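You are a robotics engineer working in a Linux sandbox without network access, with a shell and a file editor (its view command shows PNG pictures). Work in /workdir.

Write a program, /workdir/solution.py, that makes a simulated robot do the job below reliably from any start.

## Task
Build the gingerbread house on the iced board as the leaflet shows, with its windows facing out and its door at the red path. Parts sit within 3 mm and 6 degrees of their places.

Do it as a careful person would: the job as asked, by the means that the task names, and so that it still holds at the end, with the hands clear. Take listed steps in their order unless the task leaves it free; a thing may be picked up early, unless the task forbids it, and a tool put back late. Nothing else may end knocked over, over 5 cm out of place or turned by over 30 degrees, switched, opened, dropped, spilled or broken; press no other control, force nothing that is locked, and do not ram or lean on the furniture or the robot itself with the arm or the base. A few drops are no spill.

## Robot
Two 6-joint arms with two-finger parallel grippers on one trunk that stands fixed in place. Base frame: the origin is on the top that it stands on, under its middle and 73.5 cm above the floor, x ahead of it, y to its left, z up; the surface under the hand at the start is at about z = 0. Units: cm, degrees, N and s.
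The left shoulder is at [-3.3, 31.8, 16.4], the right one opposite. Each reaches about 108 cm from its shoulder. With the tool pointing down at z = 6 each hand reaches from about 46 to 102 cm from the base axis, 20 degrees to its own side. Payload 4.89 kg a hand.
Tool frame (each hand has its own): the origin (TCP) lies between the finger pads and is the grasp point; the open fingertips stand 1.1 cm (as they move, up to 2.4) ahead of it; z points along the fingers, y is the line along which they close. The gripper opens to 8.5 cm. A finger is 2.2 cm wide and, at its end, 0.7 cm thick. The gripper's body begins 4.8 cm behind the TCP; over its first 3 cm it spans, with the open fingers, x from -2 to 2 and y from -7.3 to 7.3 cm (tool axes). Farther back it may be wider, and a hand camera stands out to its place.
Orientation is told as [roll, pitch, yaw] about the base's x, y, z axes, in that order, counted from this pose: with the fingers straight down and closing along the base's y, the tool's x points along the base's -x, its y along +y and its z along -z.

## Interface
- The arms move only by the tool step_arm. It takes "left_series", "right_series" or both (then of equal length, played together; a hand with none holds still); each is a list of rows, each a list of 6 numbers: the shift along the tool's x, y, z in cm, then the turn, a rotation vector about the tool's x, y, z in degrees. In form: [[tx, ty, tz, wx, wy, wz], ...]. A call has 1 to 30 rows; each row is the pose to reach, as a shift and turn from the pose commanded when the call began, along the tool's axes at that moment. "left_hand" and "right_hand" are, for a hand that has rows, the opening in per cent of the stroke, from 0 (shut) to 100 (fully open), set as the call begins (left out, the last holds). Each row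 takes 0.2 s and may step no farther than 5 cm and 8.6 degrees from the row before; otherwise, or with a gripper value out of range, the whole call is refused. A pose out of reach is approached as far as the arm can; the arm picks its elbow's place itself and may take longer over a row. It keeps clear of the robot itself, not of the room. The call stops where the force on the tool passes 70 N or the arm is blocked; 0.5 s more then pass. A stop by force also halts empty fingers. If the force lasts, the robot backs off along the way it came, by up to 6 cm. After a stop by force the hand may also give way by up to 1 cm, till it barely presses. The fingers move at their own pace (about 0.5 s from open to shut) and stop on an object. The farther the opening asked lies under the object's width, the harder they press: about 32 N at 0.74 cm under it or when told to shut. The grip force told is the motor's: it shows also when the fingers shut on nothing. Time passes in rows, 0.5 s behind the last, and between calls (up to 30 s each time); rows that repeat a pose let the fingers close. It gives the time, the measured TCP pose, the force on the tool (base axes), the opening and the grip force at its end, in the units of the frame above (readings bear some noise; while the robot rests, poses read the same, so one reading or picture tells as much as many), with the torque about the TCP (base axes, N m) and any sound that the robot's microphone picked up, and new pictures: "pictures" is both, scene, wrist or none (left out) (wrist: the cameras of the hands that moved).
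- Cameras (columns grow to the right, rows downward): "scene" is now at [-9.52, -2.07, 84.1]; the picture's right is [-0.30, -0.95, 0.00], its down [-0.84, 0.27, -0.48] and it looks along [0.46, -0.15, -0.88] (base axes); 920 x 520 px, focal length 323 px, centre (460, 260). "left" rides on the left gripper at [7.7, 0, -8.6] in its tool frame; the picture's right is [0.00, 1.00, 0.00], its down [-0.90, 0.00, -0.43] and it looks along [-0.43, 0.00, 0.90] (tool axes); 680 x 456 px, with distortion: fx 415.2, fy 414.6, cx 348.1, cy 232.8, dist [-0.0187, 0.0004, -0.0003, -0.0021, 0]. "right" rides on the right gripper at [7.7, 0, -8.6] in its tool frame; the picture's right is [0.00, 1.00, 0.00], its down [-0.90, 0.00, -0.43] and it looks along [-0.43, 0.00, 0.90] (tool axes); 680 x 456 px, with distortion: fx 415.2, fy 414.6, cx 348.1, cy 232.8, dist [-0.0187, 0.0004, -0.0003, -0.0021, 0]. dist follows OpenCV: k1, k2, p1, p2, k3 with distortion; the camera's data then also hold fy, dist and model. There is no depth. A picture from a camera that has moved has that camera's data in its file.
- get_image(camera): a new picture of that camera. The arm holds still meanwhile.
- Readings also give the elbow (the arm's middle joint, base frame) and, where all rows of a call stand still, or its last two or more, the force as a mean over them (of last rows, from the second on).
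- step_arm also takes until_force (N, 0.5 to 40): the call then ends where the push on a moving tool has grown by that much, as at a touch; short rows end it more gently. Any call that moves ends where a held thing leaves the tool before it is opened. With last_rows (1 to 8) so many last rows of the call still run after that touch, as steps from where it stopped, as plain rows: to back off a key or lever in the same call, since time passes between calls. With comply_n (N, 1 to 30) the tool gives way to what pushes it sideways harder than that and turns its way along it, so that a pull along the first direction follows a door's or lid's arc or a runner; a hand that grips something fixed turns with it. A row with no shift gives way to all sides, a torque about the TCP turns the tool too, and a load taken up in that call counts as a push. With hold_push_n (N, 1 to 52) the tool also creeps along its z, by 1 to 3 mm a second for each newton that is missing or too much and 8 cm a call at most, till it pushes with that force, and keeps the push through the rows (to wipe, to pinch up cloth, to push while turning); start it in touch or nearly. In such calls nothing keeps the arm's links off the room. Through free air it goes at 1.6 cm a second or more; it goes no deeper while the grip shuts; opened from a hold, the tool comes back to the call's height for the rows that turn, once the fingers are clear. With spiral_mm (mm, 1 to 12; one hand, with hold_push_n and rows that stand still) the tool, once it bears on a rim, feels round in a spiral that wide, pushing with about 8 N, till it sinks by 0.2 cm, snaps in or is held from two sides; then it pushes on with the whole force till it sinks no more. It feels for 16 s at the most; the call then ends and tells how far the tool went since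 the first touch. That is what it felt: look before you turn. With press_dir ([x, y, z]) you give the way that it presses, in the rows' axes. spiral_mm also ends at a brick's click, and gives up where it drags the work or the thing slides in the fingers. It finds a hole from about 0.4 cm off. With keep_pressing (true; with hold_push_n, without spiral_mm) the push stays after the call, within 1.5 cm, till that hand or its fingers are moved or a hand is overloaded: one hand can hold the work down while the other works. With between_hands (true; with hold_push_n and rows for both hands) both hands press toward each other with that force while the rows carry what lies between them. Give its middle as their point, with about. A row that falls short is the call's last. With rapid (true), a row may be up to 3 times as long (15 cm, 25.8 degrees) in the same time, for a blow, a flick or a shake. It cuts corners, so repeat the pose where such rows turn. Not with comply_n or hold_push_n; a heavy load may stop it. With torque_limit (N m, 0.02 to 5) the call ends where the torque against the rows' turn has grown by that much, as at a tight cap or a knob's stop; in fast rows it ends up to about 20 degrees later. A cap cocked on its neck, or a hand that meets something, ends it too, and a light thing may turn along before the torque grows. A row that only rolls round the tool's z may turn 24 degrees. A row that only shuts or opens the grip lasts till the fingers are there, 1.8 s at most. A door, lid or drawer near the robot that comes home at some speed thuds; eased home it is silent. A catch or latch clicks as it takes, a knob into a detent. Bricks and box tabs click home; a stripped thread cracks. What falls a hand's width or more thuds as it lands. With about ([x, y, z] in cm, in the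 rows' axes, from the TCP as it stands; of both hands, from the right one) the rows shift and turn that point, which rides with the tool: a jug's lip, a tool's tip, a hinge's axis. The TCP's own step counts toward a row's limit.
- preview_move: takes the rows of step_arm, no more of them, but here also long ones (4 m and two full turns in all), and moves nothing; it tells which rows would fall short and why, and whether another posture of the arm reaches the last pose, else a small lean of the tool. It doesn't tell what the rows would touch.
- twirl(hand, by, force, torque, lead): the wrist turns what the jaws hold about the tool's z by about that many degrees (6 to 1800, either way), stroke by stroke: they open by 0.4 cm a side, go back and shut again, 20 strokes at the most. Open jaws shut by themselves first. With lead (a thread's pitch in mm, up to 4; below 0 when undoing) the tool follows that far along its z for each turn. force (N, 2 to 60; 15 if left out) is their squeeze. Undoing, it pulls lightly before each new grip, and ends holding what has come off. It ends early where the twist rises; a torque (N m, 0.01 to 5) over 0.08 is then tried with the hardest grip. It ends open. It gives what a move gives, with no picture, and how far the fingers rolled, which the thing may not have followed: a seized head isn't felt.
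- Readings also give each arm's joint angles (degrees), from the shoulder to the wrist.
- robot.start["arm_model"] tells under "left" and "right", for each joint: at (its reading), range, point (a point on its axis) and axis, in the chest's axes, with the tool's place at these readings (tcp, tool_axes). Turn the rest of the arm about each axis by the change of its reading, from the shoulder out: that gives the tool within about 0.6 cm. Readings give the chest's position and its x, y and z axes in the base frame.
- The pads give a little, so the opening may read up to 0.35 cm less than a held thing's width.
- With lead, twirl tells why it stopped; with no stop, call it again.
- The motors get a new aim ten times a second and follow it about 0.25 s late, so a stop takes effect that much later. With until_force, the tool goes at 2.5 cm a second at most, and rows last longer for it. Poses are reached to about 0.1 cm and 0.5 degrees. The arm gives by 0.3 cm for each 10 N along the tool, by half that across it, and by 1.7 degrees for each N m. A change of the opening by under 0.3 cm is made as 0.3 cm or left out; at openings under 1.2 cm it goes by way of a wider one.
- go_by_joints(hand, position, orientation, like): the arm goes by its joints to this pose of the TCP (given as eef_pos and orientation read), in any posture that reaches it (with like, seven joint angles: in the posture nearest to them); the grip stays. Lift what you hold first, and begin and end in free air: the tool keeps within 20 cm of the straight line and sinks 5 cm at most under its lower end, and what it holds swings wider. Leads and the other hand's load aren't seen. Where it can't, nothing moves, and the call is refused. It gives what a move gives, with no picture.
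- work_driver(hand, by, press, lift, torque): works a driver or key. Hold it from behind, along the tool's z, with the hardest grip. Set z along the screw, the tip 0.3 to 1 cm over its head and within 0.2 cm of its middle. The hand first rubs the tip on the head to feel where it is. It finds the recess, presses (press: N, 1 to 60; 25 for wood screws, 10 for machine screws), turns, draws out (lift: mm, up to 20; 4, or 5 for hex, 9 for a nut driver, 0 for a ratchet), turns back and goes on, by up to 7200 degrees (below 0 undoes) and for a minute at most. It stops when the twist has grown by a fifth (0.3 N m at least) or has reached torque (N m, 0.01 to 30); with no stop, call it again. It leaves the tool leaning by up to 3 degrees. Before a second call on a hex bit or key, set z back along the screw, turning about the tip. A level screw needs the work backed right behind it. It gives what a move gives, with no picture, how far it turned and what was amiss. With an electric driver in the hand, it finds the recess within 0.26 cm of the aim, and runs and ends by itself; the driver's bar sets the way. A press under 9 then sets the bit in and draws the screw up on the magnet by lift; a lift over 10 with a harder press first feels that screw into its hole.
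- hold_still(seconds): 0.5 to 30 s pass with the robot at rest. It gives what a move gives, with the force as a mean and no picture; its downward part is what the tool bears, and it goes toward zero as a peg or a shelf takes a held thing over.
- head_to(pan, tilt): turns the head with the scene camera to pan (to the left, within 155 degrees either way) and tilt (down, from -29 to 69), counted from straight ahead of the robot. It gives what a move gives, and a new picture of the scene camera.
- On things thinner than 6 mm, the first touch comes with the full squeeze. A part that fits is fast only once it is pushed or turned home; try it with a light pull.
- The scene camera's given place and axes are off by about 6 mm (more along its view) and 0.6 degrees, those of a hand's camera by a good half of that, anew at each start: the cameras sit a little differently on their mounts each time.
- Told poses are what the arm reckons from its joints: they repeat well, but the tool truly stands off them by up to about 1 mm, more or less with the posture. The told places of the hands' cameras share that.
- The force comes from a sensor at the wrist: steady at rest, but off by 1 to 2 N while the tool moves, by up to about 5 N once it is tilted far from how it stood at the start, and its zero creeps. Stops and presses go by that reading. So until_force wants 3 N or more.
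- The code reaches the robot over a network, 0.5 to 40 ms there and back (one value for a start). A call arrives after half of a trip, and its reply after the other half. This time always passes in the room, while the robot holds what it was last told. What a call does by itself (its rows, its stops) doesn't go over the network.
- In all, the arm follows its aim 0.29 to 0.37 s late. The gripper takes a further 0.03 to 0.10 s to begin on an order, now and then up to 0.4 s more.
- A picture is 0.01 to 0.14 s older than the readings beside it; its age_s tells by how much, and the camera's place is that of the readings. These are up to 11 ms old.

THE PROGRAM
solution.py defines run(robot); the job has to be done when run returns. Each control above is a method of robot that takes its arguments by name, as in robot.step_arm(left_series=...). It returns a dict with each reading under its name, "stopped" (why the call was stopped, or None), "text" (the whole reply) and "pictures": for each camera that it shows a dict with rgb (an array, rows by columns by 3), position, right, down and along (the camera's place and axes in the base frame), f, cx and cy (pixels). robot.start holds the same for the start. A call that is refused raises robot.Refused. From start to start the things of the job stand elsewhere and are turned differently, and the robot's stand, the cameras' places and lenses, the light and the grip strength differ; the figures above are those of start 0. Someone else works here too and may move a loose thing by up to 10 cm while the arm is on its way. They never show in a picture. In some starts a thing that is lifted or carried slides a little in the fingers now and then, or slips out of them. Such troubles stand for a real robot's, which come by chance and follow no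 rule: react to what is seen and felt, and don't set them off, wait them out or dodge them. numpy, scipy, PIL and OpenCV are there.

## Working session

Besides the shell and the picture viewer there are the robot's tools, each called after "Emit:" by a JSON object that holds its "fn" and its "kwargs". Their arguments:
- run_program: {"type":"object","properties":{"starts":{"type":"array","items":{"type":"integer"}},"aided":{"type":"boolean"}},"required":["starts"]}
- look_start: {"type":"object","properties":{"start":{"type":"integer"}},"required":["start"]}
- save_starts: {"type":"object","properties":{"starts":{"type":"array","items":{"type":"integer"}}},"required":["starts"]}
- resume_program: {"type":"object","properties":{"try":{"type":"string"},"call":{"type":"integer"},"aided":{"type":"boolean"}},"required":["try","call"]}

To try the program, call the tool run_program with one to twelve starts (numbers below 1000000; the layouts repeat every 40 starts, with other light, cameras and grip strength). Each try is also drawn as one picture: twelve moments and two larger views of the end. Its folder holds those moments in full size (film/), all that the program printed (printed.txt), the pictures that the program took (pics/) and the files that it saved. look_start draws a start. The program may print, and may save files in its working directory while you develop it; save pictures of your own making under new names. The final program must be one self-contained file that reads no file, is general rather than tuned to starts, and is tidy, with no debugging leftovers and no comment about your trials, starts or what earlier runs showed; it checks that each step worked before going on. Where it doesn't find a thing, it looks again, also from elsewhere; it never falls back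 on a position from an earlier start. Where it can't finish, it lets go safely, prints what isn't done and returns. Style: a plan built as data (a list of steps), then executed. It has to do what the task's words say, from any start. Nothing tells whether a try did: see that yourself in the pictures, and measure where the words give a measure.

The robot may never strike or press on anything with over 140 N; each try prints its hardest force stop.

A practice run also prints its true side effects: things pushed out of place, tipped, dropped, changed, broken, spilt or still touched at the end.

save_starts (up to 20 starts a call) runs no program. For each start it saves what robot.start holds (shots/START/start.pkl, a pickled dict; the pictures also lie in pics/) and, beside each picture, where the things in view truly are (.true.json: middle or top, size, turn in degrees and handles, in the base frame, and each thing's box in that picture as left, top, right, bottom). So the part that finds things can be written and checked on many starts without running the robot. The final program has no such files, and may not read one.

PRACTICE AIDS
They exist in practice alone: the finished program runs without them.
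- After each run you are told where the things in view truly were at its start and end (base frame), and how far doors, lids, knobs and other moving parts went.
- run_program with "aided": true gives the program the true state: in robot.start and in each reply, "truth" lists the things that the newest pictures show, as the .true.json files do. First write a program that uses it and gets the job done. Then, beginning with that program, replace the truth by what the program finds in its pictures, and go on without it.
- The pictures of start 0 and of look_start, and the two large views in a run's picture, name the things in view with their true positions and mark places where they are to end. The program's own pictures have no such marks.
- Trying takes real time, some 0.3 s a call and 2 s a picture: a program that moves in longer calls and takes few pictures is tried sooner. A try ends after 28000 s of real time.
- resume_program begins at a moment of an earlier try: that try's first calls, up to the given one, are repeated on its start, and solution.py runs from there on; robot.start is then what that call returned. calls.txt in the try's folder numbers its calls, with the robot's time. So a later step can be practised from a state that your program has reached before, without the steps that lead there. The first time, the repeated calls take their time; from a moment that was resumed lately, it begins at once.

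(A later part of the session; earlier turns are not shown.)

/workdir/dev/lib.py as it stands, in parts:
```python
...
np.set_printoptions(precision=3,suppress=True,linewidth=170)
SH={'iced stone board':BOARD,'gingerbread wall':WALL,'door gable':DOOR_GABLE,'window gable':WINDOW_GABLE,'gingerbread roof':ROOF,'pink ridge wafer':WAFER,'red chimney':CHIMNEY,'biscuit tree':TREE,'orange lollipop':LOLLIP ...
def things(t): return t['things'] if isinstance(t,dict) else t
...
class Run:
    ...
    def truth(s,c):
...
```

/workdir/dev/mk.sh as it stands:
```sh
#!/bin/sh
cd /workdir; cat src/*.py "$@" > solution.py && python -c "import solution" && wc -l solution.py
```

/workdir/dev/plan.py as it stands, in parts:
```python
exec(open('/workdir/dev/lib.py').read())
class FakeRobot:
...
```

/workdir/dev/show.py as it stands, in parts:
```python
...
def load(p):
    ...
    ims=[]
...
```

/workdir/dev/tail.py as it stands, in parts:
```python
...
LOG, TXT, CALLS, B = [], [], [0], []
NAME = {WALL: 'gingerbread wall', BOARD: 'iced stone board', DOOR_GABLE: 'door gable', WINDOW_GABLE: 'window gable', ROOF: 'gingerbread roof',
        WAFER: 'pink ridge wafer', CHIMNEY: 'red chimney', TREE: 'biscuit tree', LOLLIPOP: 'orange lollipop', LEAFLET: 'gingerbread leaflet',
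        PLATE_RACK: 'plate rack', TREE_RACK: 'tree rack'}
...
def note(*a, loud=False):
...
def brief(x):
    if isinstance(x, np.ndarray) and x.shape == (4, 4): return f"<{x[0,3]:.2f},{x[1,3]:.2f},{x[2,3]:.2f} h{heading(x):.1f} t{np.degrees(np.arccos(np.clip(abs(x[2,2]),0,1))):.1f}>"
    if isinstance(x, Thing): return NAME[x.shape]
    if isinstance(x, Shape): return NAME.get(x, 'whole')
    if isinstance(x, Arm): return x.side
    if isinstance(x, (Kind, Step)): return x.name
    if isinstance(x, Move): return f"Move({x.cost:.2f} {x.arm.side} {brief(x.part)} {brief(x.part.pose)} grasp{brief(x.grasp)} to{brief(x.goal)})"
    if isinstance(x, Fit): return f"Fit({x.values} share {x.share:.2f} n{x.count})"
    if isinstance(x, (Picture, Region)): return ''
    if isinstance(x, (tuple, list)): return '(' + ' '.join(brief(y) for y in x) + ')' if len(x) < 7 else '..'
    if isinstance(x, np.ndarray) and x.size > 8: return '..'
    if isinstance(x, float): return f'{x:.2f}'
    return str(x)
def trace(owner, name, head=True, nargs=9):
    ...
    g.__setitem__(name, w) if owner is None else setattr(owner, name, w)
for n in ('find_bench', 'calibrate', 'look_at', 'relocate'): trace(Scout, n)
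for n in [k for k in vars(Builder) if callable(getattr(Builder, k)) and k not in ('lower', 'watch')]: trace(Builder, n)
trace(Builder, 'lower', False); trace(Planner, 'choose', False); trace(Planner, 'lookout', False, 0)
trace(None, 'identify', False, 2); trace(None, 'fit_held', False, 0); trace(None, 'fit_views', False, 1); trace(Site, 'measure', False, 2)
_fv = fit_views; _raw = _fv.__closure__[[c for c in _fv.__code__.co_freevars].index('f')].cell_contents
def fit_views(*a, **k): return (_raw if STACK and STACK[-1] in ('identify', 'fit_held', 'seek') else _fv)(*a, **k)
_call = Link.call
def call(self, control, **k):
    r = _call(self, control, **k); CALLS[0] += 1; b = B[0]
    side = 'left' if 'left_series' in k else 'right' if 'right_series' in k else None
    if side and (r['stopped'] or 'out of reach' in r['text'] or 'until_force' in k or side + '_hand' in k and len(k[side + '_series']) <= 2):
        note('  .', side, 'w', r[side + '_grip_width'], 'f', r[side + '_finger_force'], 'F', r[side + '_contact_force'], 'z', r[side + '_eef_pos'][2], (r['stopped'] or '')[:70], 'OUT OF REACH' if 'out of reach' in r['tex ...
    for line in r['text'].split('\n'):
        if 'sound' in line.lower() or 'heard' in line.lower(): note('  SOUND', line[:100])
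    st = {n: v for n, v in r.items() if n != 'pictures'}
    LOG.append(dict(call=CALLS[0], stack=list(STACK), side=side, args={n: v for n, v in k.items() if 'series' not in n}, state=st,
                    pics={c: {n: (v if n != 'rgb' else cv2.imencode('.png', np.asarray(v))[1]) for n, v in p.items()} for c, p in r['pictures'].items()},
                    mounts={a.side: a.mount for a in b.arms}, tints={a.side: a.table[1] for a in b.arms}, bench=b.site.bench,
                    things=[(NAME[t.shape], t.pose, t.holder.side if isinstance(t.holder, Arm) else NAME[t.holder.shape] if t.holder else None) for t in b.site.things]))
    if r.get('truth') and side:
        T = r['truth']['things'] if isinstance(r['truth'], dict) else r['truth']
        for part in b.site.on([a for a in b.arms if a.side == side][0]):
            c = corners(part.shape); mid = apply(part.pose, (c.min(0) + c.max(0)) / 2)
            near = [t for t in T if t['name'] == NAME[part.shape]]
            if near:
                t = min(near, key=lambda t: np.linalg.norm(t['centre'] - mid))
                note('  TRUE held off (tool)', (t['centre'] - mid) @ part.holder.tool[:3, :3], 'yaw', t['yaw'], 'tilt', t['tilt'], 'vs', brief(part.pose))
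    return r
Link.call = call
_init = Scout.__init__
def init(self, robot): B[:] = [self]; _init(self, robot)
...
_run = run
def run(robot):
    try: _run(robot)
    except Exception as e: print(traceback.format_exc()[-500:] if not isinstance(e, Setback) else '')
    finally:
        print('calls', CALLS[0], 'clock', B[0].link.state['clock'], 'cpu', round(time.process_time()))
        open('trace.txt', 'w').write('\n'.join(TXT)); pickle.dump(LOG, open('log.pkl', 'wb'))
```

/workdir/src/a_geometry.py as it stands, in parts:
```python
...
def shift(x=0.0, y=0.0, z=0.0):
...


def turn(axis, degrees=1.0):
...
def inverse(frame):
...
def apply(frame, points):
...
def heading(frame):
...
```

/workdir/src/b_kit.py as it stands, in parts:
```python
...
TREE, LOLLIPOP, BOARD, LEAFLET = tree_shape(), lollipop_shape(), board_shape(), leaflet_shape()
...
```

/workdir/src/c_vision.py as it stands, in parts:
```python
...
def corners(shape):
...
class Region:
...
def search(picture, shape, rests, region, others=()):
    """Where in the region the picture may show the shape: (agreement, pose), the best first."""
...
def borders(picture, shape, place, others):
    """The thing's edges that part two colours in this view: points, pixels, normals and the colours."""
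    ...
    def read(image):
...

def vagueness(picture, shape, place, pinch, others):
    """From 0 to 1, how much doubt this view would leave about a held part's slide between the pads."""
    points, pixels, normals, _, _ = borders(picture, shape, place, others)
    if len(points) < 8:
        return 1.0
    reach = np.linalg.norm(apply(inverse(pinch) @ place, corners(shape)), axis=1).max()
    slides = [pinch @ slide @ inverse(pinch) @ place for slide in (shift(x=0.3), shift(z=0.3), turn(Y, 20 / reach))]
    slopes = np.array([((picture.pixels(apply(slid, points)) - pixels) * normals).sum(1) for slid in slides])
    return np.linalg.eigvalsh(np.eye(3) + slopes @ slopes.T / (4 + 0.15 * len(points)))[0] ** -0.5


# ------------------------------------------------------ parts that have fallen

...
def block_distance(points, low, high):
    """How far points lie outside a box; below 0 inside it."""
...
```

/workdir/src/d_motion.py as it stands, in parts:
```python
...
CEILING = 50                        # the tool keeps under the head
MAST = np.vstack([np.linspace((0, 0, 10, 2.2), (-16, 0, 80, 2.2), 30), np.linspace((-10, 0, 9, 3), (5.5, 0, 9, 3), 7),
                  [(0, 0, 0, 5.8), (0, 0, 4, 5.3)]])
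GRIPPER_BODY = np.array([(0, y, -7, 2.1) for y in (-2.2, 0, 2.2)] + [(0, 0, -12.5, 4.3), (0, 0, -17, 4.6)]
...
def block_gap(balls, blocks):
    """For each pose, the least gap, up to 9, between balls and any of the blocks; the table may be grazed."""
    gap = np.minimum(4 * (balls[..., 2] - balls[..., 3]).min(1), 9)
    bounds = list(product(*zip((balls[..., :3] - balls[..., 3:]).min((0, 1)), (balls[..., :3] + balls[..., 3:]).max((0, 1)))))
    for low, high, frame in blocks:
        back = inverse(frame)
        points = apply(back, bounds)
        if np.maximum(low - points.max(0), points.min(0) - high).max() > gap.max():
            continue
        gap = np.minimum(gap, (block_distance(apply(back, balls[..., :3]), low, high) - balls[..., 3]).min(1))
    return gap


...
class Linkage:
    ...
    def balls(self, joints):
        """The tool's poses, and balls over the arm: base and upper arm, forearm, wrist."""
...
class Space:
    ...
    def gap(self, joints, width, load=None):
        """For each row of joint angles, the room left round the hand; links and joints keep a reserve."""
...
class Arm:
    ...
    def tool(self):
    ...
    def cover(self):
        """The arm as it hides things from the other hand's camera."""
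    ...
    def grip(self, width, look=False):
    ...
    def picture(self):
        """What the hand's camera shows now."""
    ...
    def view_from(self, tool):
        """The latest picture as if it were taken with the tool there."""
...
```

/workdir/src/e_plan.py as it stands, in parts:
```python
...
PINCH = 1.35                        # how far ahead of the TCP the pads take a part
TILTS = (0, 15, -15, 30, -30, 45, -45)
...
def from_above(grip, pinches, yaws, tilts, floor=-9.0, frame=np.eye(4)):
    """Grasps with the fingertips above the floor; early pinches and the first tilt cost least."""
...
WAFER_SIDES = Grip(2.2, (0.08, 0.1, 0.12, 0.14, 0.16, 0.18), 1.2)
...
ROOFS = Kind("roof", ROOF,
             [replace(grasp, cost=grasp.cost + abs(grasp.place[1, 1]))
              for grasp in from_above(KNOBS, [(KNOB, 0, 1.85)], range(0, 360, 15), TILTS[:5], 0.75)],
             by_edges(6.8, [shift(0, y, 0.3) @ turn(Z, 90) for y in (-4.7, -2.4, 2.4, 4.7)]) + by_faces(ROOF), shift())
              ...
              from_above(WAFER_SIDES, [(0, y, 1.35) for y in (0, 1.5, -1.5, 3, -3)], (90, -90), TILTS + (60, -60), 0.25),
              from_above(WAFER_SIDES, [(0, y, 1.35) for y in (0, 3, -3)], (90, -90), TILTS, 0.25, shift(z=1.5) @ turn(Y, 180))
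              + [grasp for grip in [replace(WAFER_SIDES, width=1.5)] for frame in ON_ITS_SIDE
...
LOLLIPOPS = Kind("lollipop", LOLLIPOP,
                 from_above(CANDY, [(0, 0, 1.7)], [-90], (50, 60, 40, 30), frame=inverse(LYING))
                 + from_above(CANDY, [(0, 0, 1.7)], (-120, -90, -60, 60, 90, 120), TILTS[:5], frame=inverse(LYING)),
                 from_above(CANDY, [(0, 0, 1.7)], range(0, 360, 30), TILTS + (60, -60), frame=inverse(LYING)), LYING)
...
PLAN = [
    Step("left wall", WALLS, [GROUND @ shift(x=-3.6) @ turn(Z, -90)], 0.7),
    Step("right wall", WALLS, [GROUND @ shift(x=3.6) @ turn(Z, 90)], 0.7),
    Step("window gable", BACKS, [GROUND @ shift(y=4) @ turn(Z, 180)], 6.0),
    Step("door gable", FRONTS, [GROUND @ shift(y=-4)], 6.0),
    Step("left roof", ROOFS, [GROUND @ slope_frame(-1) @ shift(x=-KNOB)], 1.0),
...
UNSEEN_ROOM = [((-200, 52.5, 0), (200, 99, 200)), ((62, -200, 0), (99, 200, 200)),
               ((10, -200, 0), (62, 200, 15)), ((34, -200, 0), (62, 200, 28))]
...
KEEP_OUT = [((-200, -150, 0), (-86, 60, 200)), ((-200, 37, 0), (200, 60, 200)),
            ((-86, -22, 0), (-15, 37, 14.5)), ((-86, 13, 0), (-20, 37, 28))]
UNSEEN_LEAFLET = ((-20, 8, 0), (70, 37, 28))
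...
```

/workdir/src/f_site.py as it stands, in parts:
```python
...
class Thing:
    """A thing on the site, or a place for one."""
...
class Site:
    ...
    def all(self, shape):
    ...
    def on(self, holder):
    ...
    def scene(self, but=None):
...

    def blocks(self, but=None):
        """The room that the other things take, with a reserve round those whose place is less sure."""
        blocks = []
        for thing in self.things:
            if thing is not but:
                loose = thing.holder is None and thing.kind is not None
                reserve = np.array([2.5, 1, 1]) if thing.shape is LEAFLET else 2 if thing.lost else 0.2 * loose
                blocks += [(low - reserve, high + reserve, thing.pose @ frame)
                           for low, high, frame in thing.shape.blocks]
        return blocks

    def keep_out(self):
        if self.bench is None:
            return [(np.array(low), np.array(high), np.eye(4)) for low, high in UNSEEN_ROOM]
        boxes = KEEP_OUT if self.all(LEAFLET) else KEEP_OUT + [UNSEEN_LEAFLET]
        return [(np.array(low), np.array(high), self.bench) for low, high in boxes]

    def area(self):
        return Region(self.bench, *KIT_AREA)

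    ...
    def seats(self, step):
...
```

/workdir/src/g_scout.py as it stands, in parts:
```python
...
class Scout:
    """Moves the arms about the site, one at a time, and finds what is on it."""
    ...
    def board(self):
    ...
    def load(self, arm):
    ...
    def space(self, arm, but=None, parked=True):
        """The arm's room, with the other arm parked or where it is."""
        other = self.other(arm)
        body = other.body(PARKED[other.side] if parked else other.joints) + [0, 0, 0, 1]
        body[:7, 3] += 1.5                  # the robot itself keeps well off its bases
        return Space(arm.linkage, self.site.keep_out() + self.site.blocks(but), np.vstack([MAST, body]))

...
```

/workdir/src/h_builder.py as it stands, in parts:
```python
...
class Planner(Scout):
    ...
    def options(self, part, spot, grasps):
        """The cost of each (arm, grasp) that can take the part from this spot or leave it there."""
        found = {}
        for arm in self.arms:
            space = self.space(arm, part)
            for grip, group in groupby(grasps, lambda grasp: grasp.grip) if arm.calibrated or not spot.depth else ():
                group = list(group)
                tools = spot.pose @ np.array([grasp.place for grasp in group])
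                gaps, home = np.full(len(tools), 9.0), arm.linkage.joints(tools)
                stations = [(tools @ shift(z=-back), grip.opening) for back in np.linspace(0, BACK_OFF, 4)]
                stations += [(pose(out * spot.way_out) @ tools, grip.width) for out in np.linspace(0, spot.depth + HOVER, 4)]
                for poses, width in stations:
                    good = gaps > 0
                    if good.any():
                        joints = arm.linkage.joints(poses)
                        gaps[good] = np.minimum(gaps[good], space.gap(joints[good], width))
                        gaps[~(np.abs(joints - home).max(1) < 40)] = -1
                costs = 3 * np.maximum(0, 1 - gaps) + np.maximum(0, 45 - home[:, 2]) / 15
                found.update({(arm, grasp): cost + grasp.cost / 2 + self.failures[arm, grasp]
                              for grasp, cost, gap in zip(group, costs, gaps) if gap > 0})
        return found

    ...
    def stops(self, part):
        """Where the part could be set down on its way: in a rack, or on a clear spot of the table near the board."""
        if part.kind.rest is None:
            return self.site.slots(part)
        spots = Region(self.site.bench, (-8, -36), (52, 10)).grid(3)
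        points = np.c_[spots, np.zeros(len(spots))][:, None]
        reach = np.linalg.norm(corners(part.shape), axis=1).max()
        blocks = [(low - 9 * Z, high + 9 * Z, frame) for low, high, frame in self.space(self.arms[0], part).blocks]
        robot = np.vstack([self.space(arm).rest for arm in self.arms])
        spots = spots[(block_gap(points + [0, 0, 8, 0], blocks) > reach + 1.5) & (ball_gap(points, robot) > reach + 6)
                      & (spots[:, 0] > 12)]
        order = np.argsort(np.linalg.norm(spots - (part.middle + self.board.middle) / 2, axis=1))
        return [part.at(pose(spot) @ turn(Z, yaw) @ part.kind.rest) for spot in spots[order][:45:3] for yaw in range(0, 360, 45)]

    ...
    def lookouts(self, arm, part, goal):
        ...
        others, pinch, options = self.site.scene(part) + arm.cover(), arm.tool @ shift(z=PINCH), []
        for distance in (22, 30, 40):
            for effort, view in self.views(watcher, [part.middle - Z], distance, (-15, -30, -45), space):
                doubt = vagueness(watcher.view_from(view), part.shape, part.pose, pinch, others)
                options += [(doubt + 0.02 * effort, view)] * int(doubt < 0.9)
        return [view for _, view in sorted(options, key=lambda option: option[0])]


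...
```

```bash
cd /workdir; python - <<'E'
import pickle,re,numpy as np
from collections import defaultdict
D=pickle.load(open('runs/019_start31/prev.pkl','rb'))
N='hand-mast arm-mast hand-obase arm-obase other hand-own wrist-own hand-fore axis'.split()
R=defaultdict(list)
for side,c,t,q,text in D:
    m=re.search(r'\(row (\d+): ([^;]*); short by ([\d.]+)',text)
    k=t.argmin()
    if np.sort(t)[1]-t[k]<1.0: continue
    R[(N[k],side)].append((round(t[k],1),'X' if m else '.' if 'REF' not in text else 'R',m[2] if m else ''))
for k,v in sorted(R.items()):
    print(k,' '.join(f'{a}{b}' for a,b,c in sorted(v)),{c for a,b,c in v})
print(D[0][4][:400])
E
```

```text
('arm-mast', 'left') -0.1X 0.2. 1.0X 1.1X 1.3X 2.3. 2.6. 3.1. 3.4. 3.5. 3.7. 4.3X {'', "the arm would meet the robot's body", 'joint 6 at its end (1 is at the shoulder)'}
('arm-obase', 'right') 2.1. {''}
('hand-fore', 'left') 2.1. 2.7. 3.4. 3.5. 3.8. 3.8. 4.0. 4.1. {''}
('hand-fore', 'right') 0.7. 1.1. 1.4X 1.5. 1.8. 2.0. 2.0. 2.9. 4.0. 4.1. {'', "the arm would meet the robot's body"}
('hand-mast', 'left') -2.5. -2.1X -1.9. -1.9X -1.8. -1.8. -1.7. -1.5. -1.5X -1.4. -1.3. -1.3X -1.1. -1.0. -0.9. -0.9. -0.8. -0.7X -0.7X -0.6. -0.6. -0.6. -0.6X -0.4. -0.3. -0.3. -0.1. 0.0. -0.0. 0.1. 0.1. 0.1. 0.4. 0.4. 0.6. 0.7. 0.8. 1.0. 1.0. 1.1. 1.1. 1.2. 1.2. 1.4. 1.4. 1.7. 1.8. 1.8X 1.9. 2.2. 2.4. 2.4. 2.4. 2.4. 2.4X 2.5. 2.5. 2.5X 2.6. 2.7. 2.8. 2.8X 2.9. 2.9. 2.9. 3.0. 3.2. 3.3. 3.3. 3.3. 3.6. 3.7. 3.7X 3.9. 3.9. 4.0. 4.0. 4.1. 4.1. {'', 'joint 6 at its end (1 is at the shoulder)', "the arm would meet the robot's body"}
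('hand-mast', 'right') -2.5. -2.4. -2.4. -2.2. -2.1. -2.0. -2.0X -1.9. -1.9X -1.8. -1.8X -1.8X -1.6. -1.6. -1.4. -1.4. -1.4X -1.2. -1.1. -1.1. -1.0X -0.9. -0.9. -0.7. -0.6. -0.4. -0.4X -0.3. -0.2. 0.0. 0.2. 0.3. 0.4. 0.5. 0.6. 0.7. 0.8. 0.8. 1.0. 1.0X 1.1. 1.2. 1.2. 1.3. 1.3X 1.4. 1.5. 1.5X 1.6. 2.0. 2.1. 2.2. 2.4. 2.4. 2.5. 2.6. 2.7. 2.8. 2.9. 3.1. 3.1. 3.6X 3.7. 3.9. 4.0. 4.1. 4.1X {'', 'joint 6 at its end (1 is at the shoulder)', 'the arm would meet the other arm', "the arm would meet the robot's body"}
('hand-obase', 'left') -2.5X -2.4X -2.4X -2.2X -2.2X -2.2X -2.1X -2.1X -1.9X -1.9X -1.5X -1.4X -1.3X -1.3X -1.1X -0.8X -0.8X -0.7X -0.4X -0.4X -0.4X -0.1X 0.1X 0.2X 0.3X 0.4X 0.5X 0.7X 0.8X 0.8X 0.9X 0.9X 1.2X 1.2X 1.4X 1.4X 1.5X 1.6X 1.6X 1.7X 1.8X 1.9X 1.9X 2.1X 2.4. 2.6. 2.6. 2.6X 3.4. 3.5. 3.6. 3.8. 3.9. 4.0. 4.1. 4.2. 4.3. 4.3. {'', "the arm would meet the robot's body", 'the arm would meet the other arm'}
('hand-obase', 'right') -2.3X -1.2X 1.1. 1.5. 1.7. 3.0. {'', 'the arm would meet the other arm'}
('hand-own', 'left') -2.4X -2.4X -2.1X -1.7X -1.7X -1.6X -1.6X -1.6X -1.5X -1.5X -1.1X -1.1X -0.9X -0.8X -0.8X -0.7X -0.7X -0.6X -0.6X -0.6X -0.6X -0.5X -0.5X -0.4X -0.4X 0.1X 0.2X 0.3X 0.3X 0.7. 0.9. 0.9X 1.0X 1.1X 1.1X 1.3X 1.4X 1.4X 1.6. 1.7X 1.8. 1.8. 1.8X 2.0. 2.1X 2.1X 2.4. 2.4. 2.5X 2.7. 2.8. 2.8X 2.9. 2.9. 3.0. 3.1. 3.1. 3.2. 3.3. 3.4. 3.5. 3.6. 3.6. 3.7. 3.8. 3.9. 3.9. 4.2. 4.2. 4.2. 4.3. 4.3. 4.3X 4.4. 4.4. 4.4. 4.5X {'', "the arm would meet the robot's body"}
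('hand-own', 'right') -2.4X -2.1X -2.1X -1.9X -1.8X -1.7X -1.5X -1.5X -1.4X -1.2X -1.0X -1.0X -0.9X -0.7X -0.7X -0.7X -0.6X -0.4X -0.3X -0.3X -0.3X -0.3X -0.1X -0.1X -0.1X 0.0X 0.0X 0.2X 0.3X 0.5X 0.5X 0.6X 0.6X 0.7X 0.7X 0.8X 0.9X 0.9X 1.1. 1.1. 1.1X 1.2. 1.2X 1.4X 1.5X 1.6X 1.7. 1.7X 1.8. 1.8. 2.0. 2.0. 2.0X 2.4X 2.6. 2.7. 2.7. 2.7. 2.8. 2.9X 3.0. 3.0X 3.1. 3.3. 3.6. 3.6. 3.7. 3.7. 3.8. 3.9. 4.2X 4.3. 4.5. {'', "the arm would meet the robot's body", 'joint 6 at its end (1 is at the shoulder)'}
('wrist-own', 'left') 3.9. {''}
('wrist-own', 'right') 3.7. 3.7. 4.1. {''}
every row is in reach
```

```bash
cd /workdir; python - <<'E'
exec(open('/workdir/dev/lib.py').read())
for d in sorted(glob.glob('runs/014*/log.pkl')):
    n=d.split('/')[1]; R=Run(n); est=[T for nm,T,h in R.L[max(R.L)]['things'] if nm=='gingerbread leaflet']
    tr=[]
    for c in R.L:
        for t in R.truth(c):
            if t['name']=='gingerbread leaflet' and (not tr or np.abs(np.subtract(tr[-1][1],t['centre'])).max()>.3): tr.append((c,t['centre'],t['yaw']))
    print(n,[np.r_[T[:3,3],heading(T)].round(1) for T in est],tr)
E
```

```text
014_start0 [array([ 61.8, -13.8,   0.3, -89.7])] [(1, [61.5, -13.7, 13.3], -90.0)]
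014_start1 [array([ 58. , -11.4,  -0. , -88.7])] [(1, [57.8, -9.7, 13.3], -89.0)]
014_start10 [array([ 57.5, -11.3,   0.1, -90.6])] [(1, [57.8, -11.2, 13.3], -91.0)]
014_start13 [array([ 56.6, -24.3,   0.5, -90.7])] [(1, [57.3, -23.7, 13.3], -90.0)]
014_start17 [array([ 57.7,  -1.3,   0.3, -89.4])] [(1, [57.6, -0.5, 13.3], -89.0)]
014_start20 [array([ 61.6,  -8.7,   0.5, -90.7])] [(1, [61.6, -8.8, 13.3], -91.0)]
014_start23 [array([ 57.4, -11.4,  -0. , -90.2])] [(1, [56.9, -11.5, 13.3], -90.0)]
014_start3 [array([ 57.5, -11.7,  -0. , -90.9])] [(1, [57.4, -11.5, 13.3], -91.0)]
014_start4 [array([ 57. ,  -8.4,  -0. , -91.3])] [(1, [56.5, -8.6, 13.3], -91.0)]
014_start5 [array([ 59. , -11.7,  -0. , -90.3])] [(1, [58.0, -11.9, 13.3], -91.0)]
014_start6 [array([ 62.4, -15.3,   0. , -89.7])] [(1, [62.9, -16.0, 13.3], -90.0)]
014_start8 [array([ 61.5, -27.8,  -0.3, -87.6])] [(1, [60.6, -28.3, 13.3], -88.0)]
```

```bash
cd /workdir; python - <<'E'
def sub(f,a,b,n=1):
    s=open(f).read(); assert s.count(a)>=1,(f,a); open(f,'w').write(s.replace(a,b,n))
f='src/d_motion.py'
sub(f,'''    """For each pose, the least gap, up to 9, between balls and any of the blocks; the table may be grazed."""''',
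'''    """For each pose, the least gap between balls and any of the blocks, each in its own measure; at most 9."""''')
sub(f,'    for low, high, frame in blocks:\n        back','    for low, high, frame, measure in blocks:\n        back')
sub(f,'.max() > gap.max():','.max() > measure * gap.max():')
sub(f,'''        gap = np.minimum(gap, (block_distance(apply(back, balls[..., :3]), low, high) - balls[..., 3]).min(1))
''','''        gap = np.minimum(gap, (block_distance(apply(back, balls[..., :3]), low, high) - balls[..., 3]).min(1) / measure)
''')
sub(f,"    gap = np.minimum(4 * (balls[..., 2] - balls[..., 3]).min(1), 9)\n","    gap = np.minimum(4 * (balls[..., 2] - balls[..., 3]).min(1), 9)        # the table may be grazed\n")
sub(f,'''MAST = np.vstack([np.linspace((0, 0, 10, 2.2), (-16, 0, 80, 2.2), 30), np.linspace((-10, 0, 9, 3), (5.5, 0, 9, 3), 7),
                  [(0, 0, 0, 5.8), (0, 0, 4, 5.3)]])''','''MAST = np.vstack([np.linspace((0, 0, 10, 2.2), (-16, 0, 80, 2.2), 30), np.linspace((-10, 0, 9, 2), (5.5, 0, 9, 2), 9),
                  [(0, 0, 0, 4.8), (0, 0, 4, 4.3)]])''')
f='src/g_scout.py'
sub(f,"body[:7, 3] += 1.5 ","body[:7, 3] += 0.3 ")
f='src/f_site.py'; s=open(f).read(); a=s.index('    def blocks('); b=s.index('    def area(')
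s=s[:a]+'''    def blocks(self, but=None):
        """The room that the other things take, with a reserve round those whose place is less sure."""
        blocks = []
        for thing in self.things:
            if thing is not but:
                loose = thing.holder is None and thing.kind is not None
                reserve, measure = (0.6, 2.0) if thing.shape is LEAFLET else (2 if thing.lost else 0.2 * loose, 1.0)
                blocks += [(low - reserve, high + reserve, thing.pose @ frame, measure)
                           for low, high, frame in thing.shape.blocks]
        return blocks

    def keep_out(self):
        if self.bench is None:
            return [(np.array(low), np.array(high), np.eye(4), 1.0) for low, high in UNSEEN_ROOM]
        boxes = KEEP_OUT if self.all(LEAFLET) else KEEP_OUT + [UNSEEN_LEAFLET]
        return [(np.array(low), np.array(high), self.bench, 1.0) for low, high in boxes]

'''+s[b:]; open(f,'w').write(s)
f='src/h_builder.py'
sub(f,'(low - 9 * Z, high + 9 * Z, frame) for low, high, frame in self','(low - 9 * Z, high + 9 * Z, frame, 1) for low, high, frame, _ in self')
sub(f,'costs = 3 * np.maximum(0, 1 - gaps) +','costs = np.interp(gaps, (0, 0.3, 1), (5, 2, 0)) +')
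f='src/e_plan.py'
sub(f,'''              from_above(WAFER_SIDES, [(0, y, 1.35) for y in (0, 3, -3)], (90, -90), TILTS, 0.25, shift''','''              from_above(WAFER_SIDES, [(0, y, 1.35) for y in (4.8, -4.8)], (90, -90), (45, -45, 60, -60, 72, -72), 0.25)
              + from_above(WAFER_SIDES, [(0, y, 1.35) for y in (0, 3, -3)], (90, -90), TILTS, 0.25, shift''')
E
export OMP_NUM_THREADS=1; (python dev/plan.py $(seq 0 2 39) > /tmp/p0.txt & python dev/plan.py $(seq 1 2 39) > /tmp/p1.txt; wait); cat /tmp/p0.txt /tmp/p1.txt | sort -n | sed -e 's/\[0\./[/g' | cut -c1-260
```

```text
0 13s l0.6/0[27] l2.4/15[30] l1.2/0[34] l0.3/0[32] l0.9/0[17] r3.1/15[17] r1.9/0[17] r1.2/0[65] r0.4/0[67] r0.5/0[68] STAGEr2.8/15 r1.1/50[67]
1 10s l0.7/0[25] l2.4/15[30] l1.1/0[34] l0.3/0[32] l0.5/0[17] l0.7/0[42] l2.2/0[17] l1.5/0[72] l0.4/0[51] l0.8/0[52] -
2 10s l0.8/0[27] l2.4/15[25] l0.5/0[34] l1.0/0[33] r2.2/0[17] r2.7/30[16] l2.9/0[17] l1.6/0[71] l0.2/0[68] r1.2/0[52] r3.5/30!BLIND
3 11s l0.7/0[25] l2.4/15[32] l1.1/0[34] l0.3/0[32] l0.9/0[17] l3.3/15[38] l1.7/0[17] l1.2/0[64] l0.5/0[52] l0.8/0[52] STAGEr2.9/15 r1.1/50[69]
4 12s l0.7/0[26] l2.4/15[31] l1.1/0[34] l0.3/0[32] l0.6/0[17] r2.1/0[17] r2.2/0[17] r1.1/0[64] r0.5/0[68] r0.9/0[62] STAGEr1.2/15 r2.0/60[80]
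5 11s l0.7/0[24] l2.4/15[30] l1.2/0[33] l0.3/0[31] l0.7/0[17] l1.6/15[30] l1.8/0[22] l2.8/15[42] l0.5/0[55] l0.8/0[54] STAGEr5.1/30 r2.1/15[77]
6 10s l0.6/0[25] l2.4/15[31] l1.2/0[34] l0.4/0[32] l1.0/0[17] r1.6/0[17] r2.0/0[17] - r0.3/0[68] r0.3/0[68] -
7 7s l0.8/0[25] r3.5/15[39] r1.0/0[48] r0.4/0[45] r1.2/0[52] r2.1/15[19] l5.7/30!BLIND l2.8/15[45] r1.1/0[67] r0.6/0!BLIND -
8 8s l0.7/0[26] r3.6/15[26] r1.1/0[50] r0.4/0[46] r1.3/0[55] r3.6/30[18] l3.3/0[17] r2.1/0[65] r0.4/0[68] r0.4/0[76] -
9 8s r2.1/15[28] r2.5/15[49] r1.0/0[49] r0.4/0[46] r1.1/0[58] r2.0/15[17] - r1.1/0[69] r0.3/0[75] r0.5/0!BLIND STAGEr1.8/0 r1.0/50[89]
10 10s l0.7/0[25] l2.4/15[30] l1.1/0[34] l0.3/0[32] l0.5/0[17] l0.7/0[42] l2.2/0[17] l1.7/0[65] l0.4/0[52] l0.7/0[56] -
11 13s l1.1/0[25] l2.1/15[32] l0.9/0[34] l0.5/0[32] l1.7/15[17] l0.6/0[23] l1.6/0[22] l1.4/0[67] l1.0/0[52] r1.2/0[54] r3.7/30[54]
12 12s l0.6/0[25] l2.4/15[29] l1.2/0[34] l0.4/0[32] l0.8/0[17] r1.5/0[18] l8.7/45[50] l0.9/0[67] l0.9/0[55] r1.1/0[68] r5.1/15[69]
13 12s l0.7/0[25] l2.4/15[30] l1.2/0[34] l0.3/0[32] l1.0/0[17] l3.2/15[30] l2.2/0[22] l1.2/0[46] l0.5/0[57] l0.8/0[55] r2.6/15[82]
14 10s l0.6/0[25] l2.4/15[32] l1.2/0[34] l0.3/0[31] l0.8/0[17] - l1.9/0[17] r2.2/0[62] r0.3/0[67] r0.5/0[68] r1.1/50[58]
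15 10s l0.6/0[25] l2.4/15[31] l1.2/0[34] l0.3/0[32] l0.9/0[17] l1.8/15[31] l2.1/0[17] r1.9/0[64] r0.3/0[67] r0.4/0[68] -
16 12s l0.7/0[29] l2.4/15[31] l1.2/0[34] l0.3/0[32] l0.7/0[17] l1.9/15[45] l3.2/15[24] l1.0/0[64] l0.4/0[68] l0.5/0[52] r5.7/30[70]
17 11s l0.6/0[25] l2.4/15[31] l1.1/0[34] l0.3/0[32] l0.4/0[17] l0.8/0[42] - l1.3/0[65] l0.5/0[52] l0.8/0[52] r4.8/30[75]
18 13s l0.7/0[25] l2.4/15[30] l1.1/0[34] l0.3/0[32] l0.7/0[17] l0.7/0[43] l2.0/0[17] l1.1/0[71] l0.5/0[52] l0.8/0[52] STAGEl1.8/0 r1.8/50[68]
19 10s l0.6/0[25] l2.4/15[30] l1.2/0[34] l0.3/0[32] l1.7/15[17] - l2.0/0[17] l1.6/0[70] l0.9/0[54] r1.1/0[68] r1.7/15[69]
20 12s l0.6/0[25] l2.4/15[30] l1.1/0[34] l0.3/0[32] l0.6/0[17] l0.9/0[42] l2.0/0[17] l1.5/0[64] l1.0/0[63] r1.1/0[68] l8.1/30!BLIND
21 7s l0.7/0[26] l2.4/15[26] l1.3/0[35] l0.4/0[30] r1.7/0[57] - l2.8/0[22] l1.5/0[46] r1.3/0[67] r1.1/0[78] -
22 10s l0.7/0[25] l2.4/15[29] l1.1/0[34] l0.3/0[32] l0.8/0[17] l1.8/15[34] l2.2/0[22] - l0.4/0[55] l0.7/0[58] r2.1/50[65]
23 11s l0.6/0[26] l2.4/15[29] l1.1/0[34] l0.3/0[31] l0.9/0[17] l0.9/0[42] l2.1/0[21] l2.3/15[50] l0.4/0[68] l0.8/0[58] r1.8/50[65]
24 6s l0.7/0[25] r3.6/15[24] r1.0/0[49] r0.4/0[46] r1.0/0[54] - l3.5/0[17] r1.9/0[65] r0.3/0[68] r0.4/0!BLIND -
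25 10s l0.7/0[26] l2.4/15[32] l1.2/0[35] l0.4/0[31] l0.6/0[17] r3.2/15[17] r2.0/0[22] - r0.3/0[67] r0.4/0[62] r1.1/50[49]
26 8s l0.6/0[26] l2.4/15[29] l1.2/0[34] l0.3/0[31] l1.2/0[17] - l1.7/0[22] l1.2/0[47] l0.9/0[58] r1.1/0[68] -
27 8s l0.6/0[27] l2.4/15[30] l1.2/0[34] l0.3/0[32] r1.9/0[73] - r1.9/0[17] l2.6/0[71] r1.7/0[67] r1.6/0[64] r1.6/15[79]
28 11s l0.7/0[26] l2.4/15[32] l1.1/0[34] l0.3/0[32] l0.8/0[17] l0.7/0[42] l2.0/0[17] l2.3/0[65] l0.8/0[68] l1.6/0[60] r2.8/15[55]
29 8s l0.7/0[25] r3.6/15[25] r1.0/0[49] r0.4/0[47] r1.3/0[55] r3.6/30[17] - l2.9/15[45] r1.1/0[68] r0.2/0[76] STAGEr1.1/0 r1.0/50[76]
30 9s l0.6/0[24] l2.4/15[29] l1.1/0[34] l0.3/0[31] l1.0/0[17] - l2.0/0[22] l1.6/0[49] l0.5/0[68] r1.1/0[68] r6.7/15[56]
31 7s r2.1/15[28] r3.9/15[49] r1.0/0[48] r0.4/0[45] r1.3/0[56] r2.2/15[24] STAGEr5.9/60 r2.7/15[23] r1.3/0[72] r0.6/0[75] r0.5/0!BLIND r1.1/50!BLIND
32 13s l0.7/0[26] l2.4/15[30] l1.1/0[34] l0.3/0[32] l0.5/0[17] l0.9/0[42] l2.0/0[17] l1.6/0[71] l0.4/0[54] l0.8/0[55] STAGEr5.1/0 r1.1/50[86]
33 10s l0.7/0[25] l2.4/15[31] l1.2/0[34] l0.4/0[32] l0.8/0[17] r1.4/0[17] l2.9/0[23] l1.2/0[65] r1.2/0[68] r0.4/0[68] r3.2/15[79]
34 9s l0.7/0[26] l2.4/15[32] l1.2/0[34] l0.4/0[32] l2.4/15[18] r2.0/15[17] l2.5/0[17] l0.8/0[64] r1.2/0[68] r0.4/0[68] r3.4/30[66]
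35 10s l0.6/0[26] l2.4/15[31] l1.1/0[34] l0.3/0[32] l0.6/0[17] l1.0/0[43] l2.2/0[17] l1.4/0[68] l1.0/0[60] r1.1/0[68] -
36 11s l0.7/0[25] l2.4/15[31] l1.1/0[34] l0.3/0[32] l0.6/0[17] l1.1/0[42] l1.9/0[17] l2.5/15[55] l0.4/0[52] l0.8/0[52] r2.6/15[55]
37 10s l0.7/0[25] l2.4/15[32] l1.2/0[35] l0.3/0[31] l0.7/0[18] l1.0/0[44] l2.1/0[22] - l0.5/0[57] l0.8/0[57] r3.6/15[82]
38 11s l0.7/0[25] l2.4/15[31] l1.1/0[34] l0.3/0[32] l0.9/0[17] r1.5/0[17] r2.1/0[17] l3.4/15[44] l0.7/0[51] l0.8/0[52] r1.7/50[81]
39 7s l0.7/0[25] r3.5/15[24] r1.1/0[40] r0.3/0[38] r1.8/15[40] - l3.1/0[17] r2.3/0[70] r0.4/0[68] r0.6/0!BLIND r1.0/50[52]
```

```bash
cd /workdir; ls runs/014_start1 runs/019_start31; python - <<'E'
def sub(f,a,b,n=1):
    s=open(f).read(); assert s.count(a)>=1,(f,a); open(f,'w').write(s.replace(a,b,n))
f='src/c_vision.py'; s=open(f).read(); a=s.index('def vagueness('); b=s.index('# ------------------------------------------------------ parts that')
s=s[:a]+'''def insight(picture, shape, place, pinch, others):
    """How much this view would tell about each way in which a held part can slide between the pads, as a matrix."""
    points, pixels, normals, _, _ = borders(picture, shape, place, others)
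    reach = np.linalg.norm(apply(inverse(pinch) @ place, corners(shape)), axis=1).max()
    slides = [pinch @ slide @ inverse(pinch) @ place for slide in (shift(x=0.3), shift(z=0.3), turn(Y, 20 / reach))]
    slopes = np.array([((picture.pixels(apply(slid, points)) - pixels) * normals).sum(1) for slid in slides])
    return slopes @ slopes.T / (4 + 0.15 * len(points))


'''+s[b:]; open(f,'w').write(s)
f='src/h_builder.py'
sub(f,'''        for distance in (22, 30, 40):
''','''        known = np.eye(3) + 0.1 * insight(arm.view_from(arm.tool), part.shape, part.pose, pinch, self.site.scene(part))
        for distance in (22, 30, 40):
''')
sub(f,'''                doubt = vagueness(watcher.view_from(view), part.shape, part.pose, pinch, others)
                options += [(doubt + 0.02 * effort, view)] * int(doubt < 0.9)
''','''                gain = insight(watcher.view_from(view), part.shape, part.pose, pinch, others)
                doubt = np.linalg.eigvalsh(known + gain)[0] ** -0.5
                options += [(doubt + 0.02 * effort, view)] * int(gain.trace() > 2)
''')
sub('dev/plan.py',"""f"[{vagueness(o.view_from(V[0]),m.part.shape,m.part.pose,m.arm.tool@shift(z=PINCH),b.site.scene(m.part)+m.arm.cover()):.2f}]\"""","''")
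f='dev/tail.py'; s=open(f).read()
s=s.replace('''    if isinstance(x, Thing): return NAME[x.shape]
''','''    if isinstance(x, Thing): return NAME[x.shape].split()[-1] + ('' if x in B[0].site.things else brief(x.pose))
    if isinstance(x, Grasp): return f"grasp{x.grip.width}{brief(x.place)}"
    if isinstance(x, Grip): return ''
''').replace('{brief(x.part.pose)} grasp{brief(x.grasp)} to{brief(x.goal)}','{brief(x.part.pose)} {brief(x.grasp)} to {brief(x.goal)}')
s=s.replace("('find_bench', 'calibrate', 'look_at', 'relocate')","('find_bench', 'calibrate', 'relocate', 'retrieve')").replace("k not in ('lower', 'watch')","k not in ('lower', 'pictures', 'check_hold', 'close_in', 'perform')")
s=s.replace("trace(Planner, 'lookout', False, 0)","trace(Site, 'seek', False, 0)")
s=s.replace("STACK[-1] in ('identify', 'fit_held', 'seek')","STACK[-1] in ('identify', 'fit_held', 'seek', 'measure')")
s=s.replace("NAME[t.holder.shape] if t.holder else None) for t in b.site.things]))","NAME[t.holder.shape] if t.holder else None) for t in b.site.things], lost=[i for i, t in enumerate(b.site.things) if t.lost]))")
s=s.replace('''_init = Scout.__init__''','''def truths():
    T = B[0].link.state.get('truth') or []
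    return T['things'] if isinstance(T, dict) else T
def mid_of(part, place=None):
    c = corners(part.shape); return apply(part.pose if place is None else place, (c.min(0) + c.max(0)) / 2)
_note = Scout.note
def noted(self, part, place, pictures):
    _note(self, part, place, pictures); near = [t for t in truths() if t['name'] == NAME[part.shape]]
    t = min(near, key=lambda t: np.linalg.norm(t['centre'] - mid_of(part, place))) if near else None
    note('NOTED', brief(part), brief(place), part.step.name if part.step else f'askew {part.askew} depth {part.depth}', t and (t['centre'] - mid_of(part, place), t['yaw'], t['tilt']))
Scout.note = noted
def verdict(b):
    if 'truth' not in b.link.state or not b.site.all(BOARD): return
    seen = {}
    for p in range(2):
        b.link.call('head_to', pan=-25 - 10 * p, tilt=58)
        for t in truths(): seen[t['name'], tuple(t['centre'])] = t
    for e in LOG[::-1]:
        T = e['state'].get('truth') or []
        for t in T['things'] if isinstance(T, dict) else T:
            if t['name'] not in [k[0] for k in seen] or t['name'].split()[-1] in ('wall', 'tree') and sum(k[0] == t['name'] for k in seen) < 2 and all(np.linalg.norm(np.subtract(k[1], t['centre'])) > 3 for k in seen if k[0] == t['name']): seen[t['name'], tuple(t['centre'])] = t
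    tb = [t for t in seen.values() if 'board' in t['name']][0]; P = shift(*tb['centre'][:2]) @ turn(Z, heading(b.board.pose)); bad = []
    for st in PLAN:
        seat = P @ st.seats[0]; m = mid_of(Thing(st.kind.shape, seat)); c = [t for t in seen.values() if t['name'] == NAME[st.kind.shape]]
        t = min(c, key=lambda t: np.linalg.norm(t['centre'] - m)); d = np.linalg.norm(t['centre'] - m); dt = abs(t['tilt'] - 40 * (st.kind is ROOFS))
        dy = abs((t['yaw'] - heading(seat) + st.kind.shape.period / 2) % st.kind.shape.period - st.kind.shape.period / 2) * (st.kind is not LOLLIPOPS)
        if d > .3 or dt > 6 or dy > 6: bad.append(f'{st.name} off {d:.2f} tilt {dt} yaw {dy:.0f}')
    print('VERDICT', bad or 'OK'); note('VERDICT', str(bad or 'OK'))
_init = Scout.__init__''')
s=s.replace("    try: _run(robot)\n","    try: _run(robot); verdict(B[0])\n").replace("[-500:]","[-700:]")
open(f,'w').write(s)
E
cat > dev/tr.sh <<'E'
#!/bin/sh
# trace without the routine lines
grep -v -E "sight  -> True|\] gauge|\] hover|clear_hands|\] take  -> True|measure \( *\) (plate rack|rack|board)|\] sight  [a-z]|identify .*None|\] let_go|f 0\.[012] F|set_in  ->|\] set_in|\] deliver|\] take (left|right)|post_watcher (left|right)|post_watcher  -> (left|right)" runs/$1/trace.txt | sed -e 's/^ *//' -e 's/fit_views whole -> //' -e 's/gingerbread //g' -e 's/measure ( *) //' -e 's/TRUE held off (tool)/TRUE/' -e 's/stopped in row.*force on.*/touch/' -e 's/iced stone //' -e 's/  */ /g' | cut -c1-${2:-150}
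E
dev/mk.sh dev/tail.py
```

```text
runs/014_start1:
calls.txt
film
film.png
log.pkl
pics
printed.txt
solution.py
trace.txt

runs/019_start31:
calls.txt
film
film.png
pics
prev.pkl
printed.txt
solution.py
2146 solution.py
```

Emit:
{"fn": "run_program", "kwargs": {"starts": [1,3], "aided": true}}

```text
start 1: the program ran to its end; ended at 25 s after 8 calls; force stops 0; side effects: none; picture: runs/020_start1/film.png
truly, at the start (base frame, cm): iced stone board middle [35.0, -11.0, 1.1], turned -90.0 degrees; gingerbread wall middle [23.5, 11.5, 3.4], turned -90.0 degrees; gingerbread wall middle [29.5, 11.5, 3.4], turned -90.0 degrees; door gable middle [35.5, 11.5, 5.9], turned -90.0 degrees; window gable middle [41.5, 11.5, 6.6], turned -90.0 degrees; gingerbread roof middle [5.4, -24.0, 1.1], turned 36.0 degrees; gingerbread roof middle [31.0, -32.6, 1.1], turned -137.0 degrees; pink ridge wafer middle [17.1, -6.0, 0.8], turned 148.0 degrees; red chimney middle [20.5, -22.3, 1.5], turned 16.0 degrees; biscuit tree middle [43.5, -35.5, 3.7], turned -90.0 degrees; biscuit tree middle [43.5, -28.7, 3.7], turned -90.0 degrees; gingerbread leaflet middle [57.8, -9.7, 13.3], turned -89.0 degrees; black round brush middle [38.0, 31.0, 6.9], turned -90.0 degrees; pink round brush middle [38.0, 36.0, 6.9], turned -90.0 degrees
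truly, at the end (base frame, cm): iced stone board middle [35.0, -11.0, 1.1], turned -90.0 degrees; gingerbread wall middle [23.5, 11.5, 3.4], turned -90.0 degrees; gingerbread wall middle [29.5, 11.5, 3.4], turned -90.0 degrees; door gable middle [35.5, 11.5, 5.9], turned -90.0 degrees; window gable middle [41.5, 11.5, 6.6], turned -90.0 degrees; gingerbread roof middle [5.4, -24.0, 1.1], turned 36.0 degrees; gingerbread roof middle [31.0, -32.6, 1.1], turned -137.0 degrees; pink ridge wafer middle [17.1, -6.0, 0.8], turned 148.0 degrees; red chimney middle [20.5, -22.3, 1.5], turned 16.0 degrees; biscuit tree middle [43.5, -35.5, 3.7], turned -90.0 degrees; biscuit tree middle [43.5, -28.7, 3.7], turned -90.0 degrees; orange lollipop middle [20.9, -32.2, 1.2], turned 151.0 degrees; black round brush middle [38.0, 31.0, 6.9], turned -90.0 degrees; pink round brush middle [38.0, 36.0, 6.9], turned -90.0 degrees; red paint pot middle [28.0, 36.5, 1.2], turned -90.0 degrees; blue paint pot middle [20.5, 36.5, 1.2], turned -90.0 degrees
y", line 612, in identify
    for mark, place in search(picture, shape, rests, region, others):
                       ~~~~~~^^^^^^^^^^^^^^^^^^^^^^^^^^^^^^^^^^^^^^^
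  File "solution.py", line 492, in search
    tries = [best_near(shift(*(spot - apply(place, shape.spot))[:2]) @ place, 0.3 + size / 9, 400)
             ~~~~~~~~~^^^^^^^^^^^^^^^^^^^^^^^^^^^^^^^^^^^^^^^^^^^^^^^^^^^^^^^^^^^^^^^^^^^^^^^^^^^^
  File "solution.py", line 487, in best_near
    marks = agreement(picture, *template(picture, shape, place, others, count), shifts)
  File "solution.py", line 441, in agreement
    counts = np.bincount(colours, minlength=len(COLOURS))
ValueError: 'list' argument must have no negative elements

calls 8 clock 25.3 cpu 5

start 3: the program ran to its end; ended at 28 s after 8 calls; force stops 0; side effects: none; picture: runs/020_start3/film.png
truly, at the start (base frame, cm): iced stone board middle [35.0, -9.7, 1.1], turned -91.0 degrees; gingerbread wall middle [23.5, 11.5, 3.4], turned -90.0 degrees; gingerbread wall middle [29.5, 11.5, 3.4], turned -90.0 degrees; door gable middle [35.5, 11.5, 5.9], turned -90.0 degrees; window gable middle [41.5, 11.5, 6.6], turned -90.0 degrees; gingerbread roof middle [3.9, -29.3, 1.1], turned -106.0 degrees; gingerbread roof middle [30.4, -34.1, 1.1], turned 169.0 degrees; pink ridge wafer middle [16.6, -15.3, 0.8], turned -88.0 degrees; red chimney middle [13.6, -8.9, 1.5], turned 167.0 degrees; biscuit tree middle [43.5, -35.5, 3.7], turned -90.0 degrees; biscuit tree middle [43.5, -28.7, 3.7], turned -90.0 degrees; orange lollipop middle [56.3, -39.7, 1.2], turned 155.0 degrees; gingerbread leaflet middle [57.4, -11.5, 13.3], turned -91.0 degrees; black round brush middle [38.0, 31.0, 6.9], turned -90.0 degrees
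truly, at the end (base frame, cm): iced stone board middle [35.0, -9.7, 1.1], turned -91.0 degrees; gingerbread wall middle [23.5, 11.5, 3.4], turned -90.0 degrees; gingerbread wall middle [29.5, 11.5, 3.4], turned -90.0 degrees; door gable middle [35.5, 11.5, 5.9], turned -90.0 degrees; window gable middle [41.5, 11.5, 6.6], turned -90.0 degrees; gingerbread roof middle [3.9, -29.3, 1.1], turned -106.0 degrees; gingerbread roof middle [30.4, -34.1, 1.1], turned 169.0 degrees; pink ridge wafer middle [16.6, -15.3, 0.8], turned -88.0 degrees; red chimney middle [13.6, -8.9, 1.5], turned 167.0 degrees; biscuit tree middle [43.5, -35.5, 3.7], turned -90.0 degrees; biscuit tree middle [43.5, -28.7, 3.7], turned -90.0 degrees; orange lollipop middle [56.3, -39.7, 1.2], turned 155.0 degrees; gingerbread leaflet middle [57.4, -11.5, 13.3], turned -91.0 degrees; blue paint pot middle [20.5, 36.5, 1.2], turned -90.0 degrees
y", line 612, in identify
    for mark, place in search(picture, shape, rests, region, others):
                       ~~~~~~^^^^^^^^^^^^^^^^^^^^^^^^^^^^^^^^^^^^^^^
  File "solution.py", line 492, in search
    tries = [best_near(shift(*(spot - apply(place, shape.spot))[:2]) @ place, 0.3 + size / 9, 400)
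             ~~~~~~~~~^^^^^^^^^^^^^^^^^^^^^^^^^^^^^^^^^^^^^^^^^^^^^^^^^^^^^^^^^^^^^^^^^^^^^^^^^^^^
  File "solution.py", line 487, in best_near
    marks = agreement(picture, *template(picture, shape, place, others, count), shifts)
  File "solution.py", line 441, in agreement
    counts = np.bincount(colours, minlength=len(COLOURS))
ValueError: 'list' argument must have no negative elements

calls 8 clock 27.8 cpu 6
```

```bash
cd /workdir; sed -i 's/keep = (near > 0) \& (owner <= 0)/keep = (near > 0) \& (owner <= 0) \& (colour >= 0)/' src/c_vision.py; grep -n "keep = (near" src/c_vision.py; dev/mk.sh dev/tail.py; python -m pyflakes solution.py 2>&1 | head
```

```text
107:    keep = (near > 0) & (owner <= 0) & (colour >= 0)
2146 solution.py
python3.13: No module named pyflakes
```

Emit:
{"fn": "run_program", "kwargs": {"starts": [1], "aided": true}}

```text
start 1: the program ran to its end; ended at 785 s after 280 calls; force stops 0; side effects: none; picture: runs/021_start1/film.png
truly, at the start (base frame, cm): iced stone board middle [35.0, -11.0, 1.1], turned -90.0 degrees; gingerbread wall middle [23.5, 11.5, 3.4], turned -90.0 degrees; gingerbread wall middle [29.5, 11.5, 3.4], turned -90.0 degrees; door gable middle [35.5, 11.5, 5.9], turned -90.0 degrees; window gable middle [41.5, 11.5, 6.6], turned -90.0 degrees; gingerbread roof middle [5.4, -24.0, 1.1], turned 36.0 degrees; gingerbread roof middle [31.0, -32.6, 1.1], turned -137.0 degrees; pink ridge wafer middle [17.1, -6.0, 0.8], turned 148.0 degrees; red chimney middle [20.5, -22.3, 1.5], turned 16.0 degrees; biscuit tree middle [43.5, -35.5, 3.7], turned -90.0 degrees; biscuit tree middle [43.5, -28.7, 3.7], turned -90.0 degrees; gingerbread leaflet middle [57.8, -9.7, 13.3], turned -89.0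 degrees; black round brush middle [38.0, 31.0, 6.9], turned -90.0 degrees; pink round brush middle [38.0, 36.0, 6.9], turned -90.0 degrees
truly, at the end (base frame, cm): iced stone board middle [35.0, -11.0, 1.1], turned -90.0 degrees; gingerbread wall middle [35.0, -7.4, 4.4], turned -180.0 degrees; gingerbread wall middle [34.9, -14.6, 4.4], turned 0.0 degrees; door gable middle [31.0, -11.0, 6.9], turned -90.0 degrees; window gable middle [39.0, -11.0, 7.6], turned 90.0 degrees; gingerbread roof middle [35.0, -6.9, 8.9], turned 90.0 degrees; gingerbread roof middle [35.0, -15.1, 8.9], turned -90.0 degrees; pink ridge wafer middle [35.0, -11.0, 11.7], turned 90.0 degrees; red chimney middle [39.0, -11.0, 13.9], turned -90.0 degrees; biscuit tree middle [38.1, -20.0, 4.7], turned -90.0 degrees; biscuit tree middle [30.5, -2.0, 4.7], turned -90.0 degrees; orange lollipop middle [29.2, -19.5, 4.1], turned -145.0 degrees; black round brush middle [38.0, 31.0, 6.9], turned -90.0 degrees; pink round brush middle [38.0, 36.0, 6.9], turned -90.0 degrees
To watch the roof: found no free way for the right arm.
To watch the roof: found no free way for the right arm.
To watch the roof: found no free way for the right arm.
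VERDICT OK
calls 280 clock 785.2 cpu 60
```

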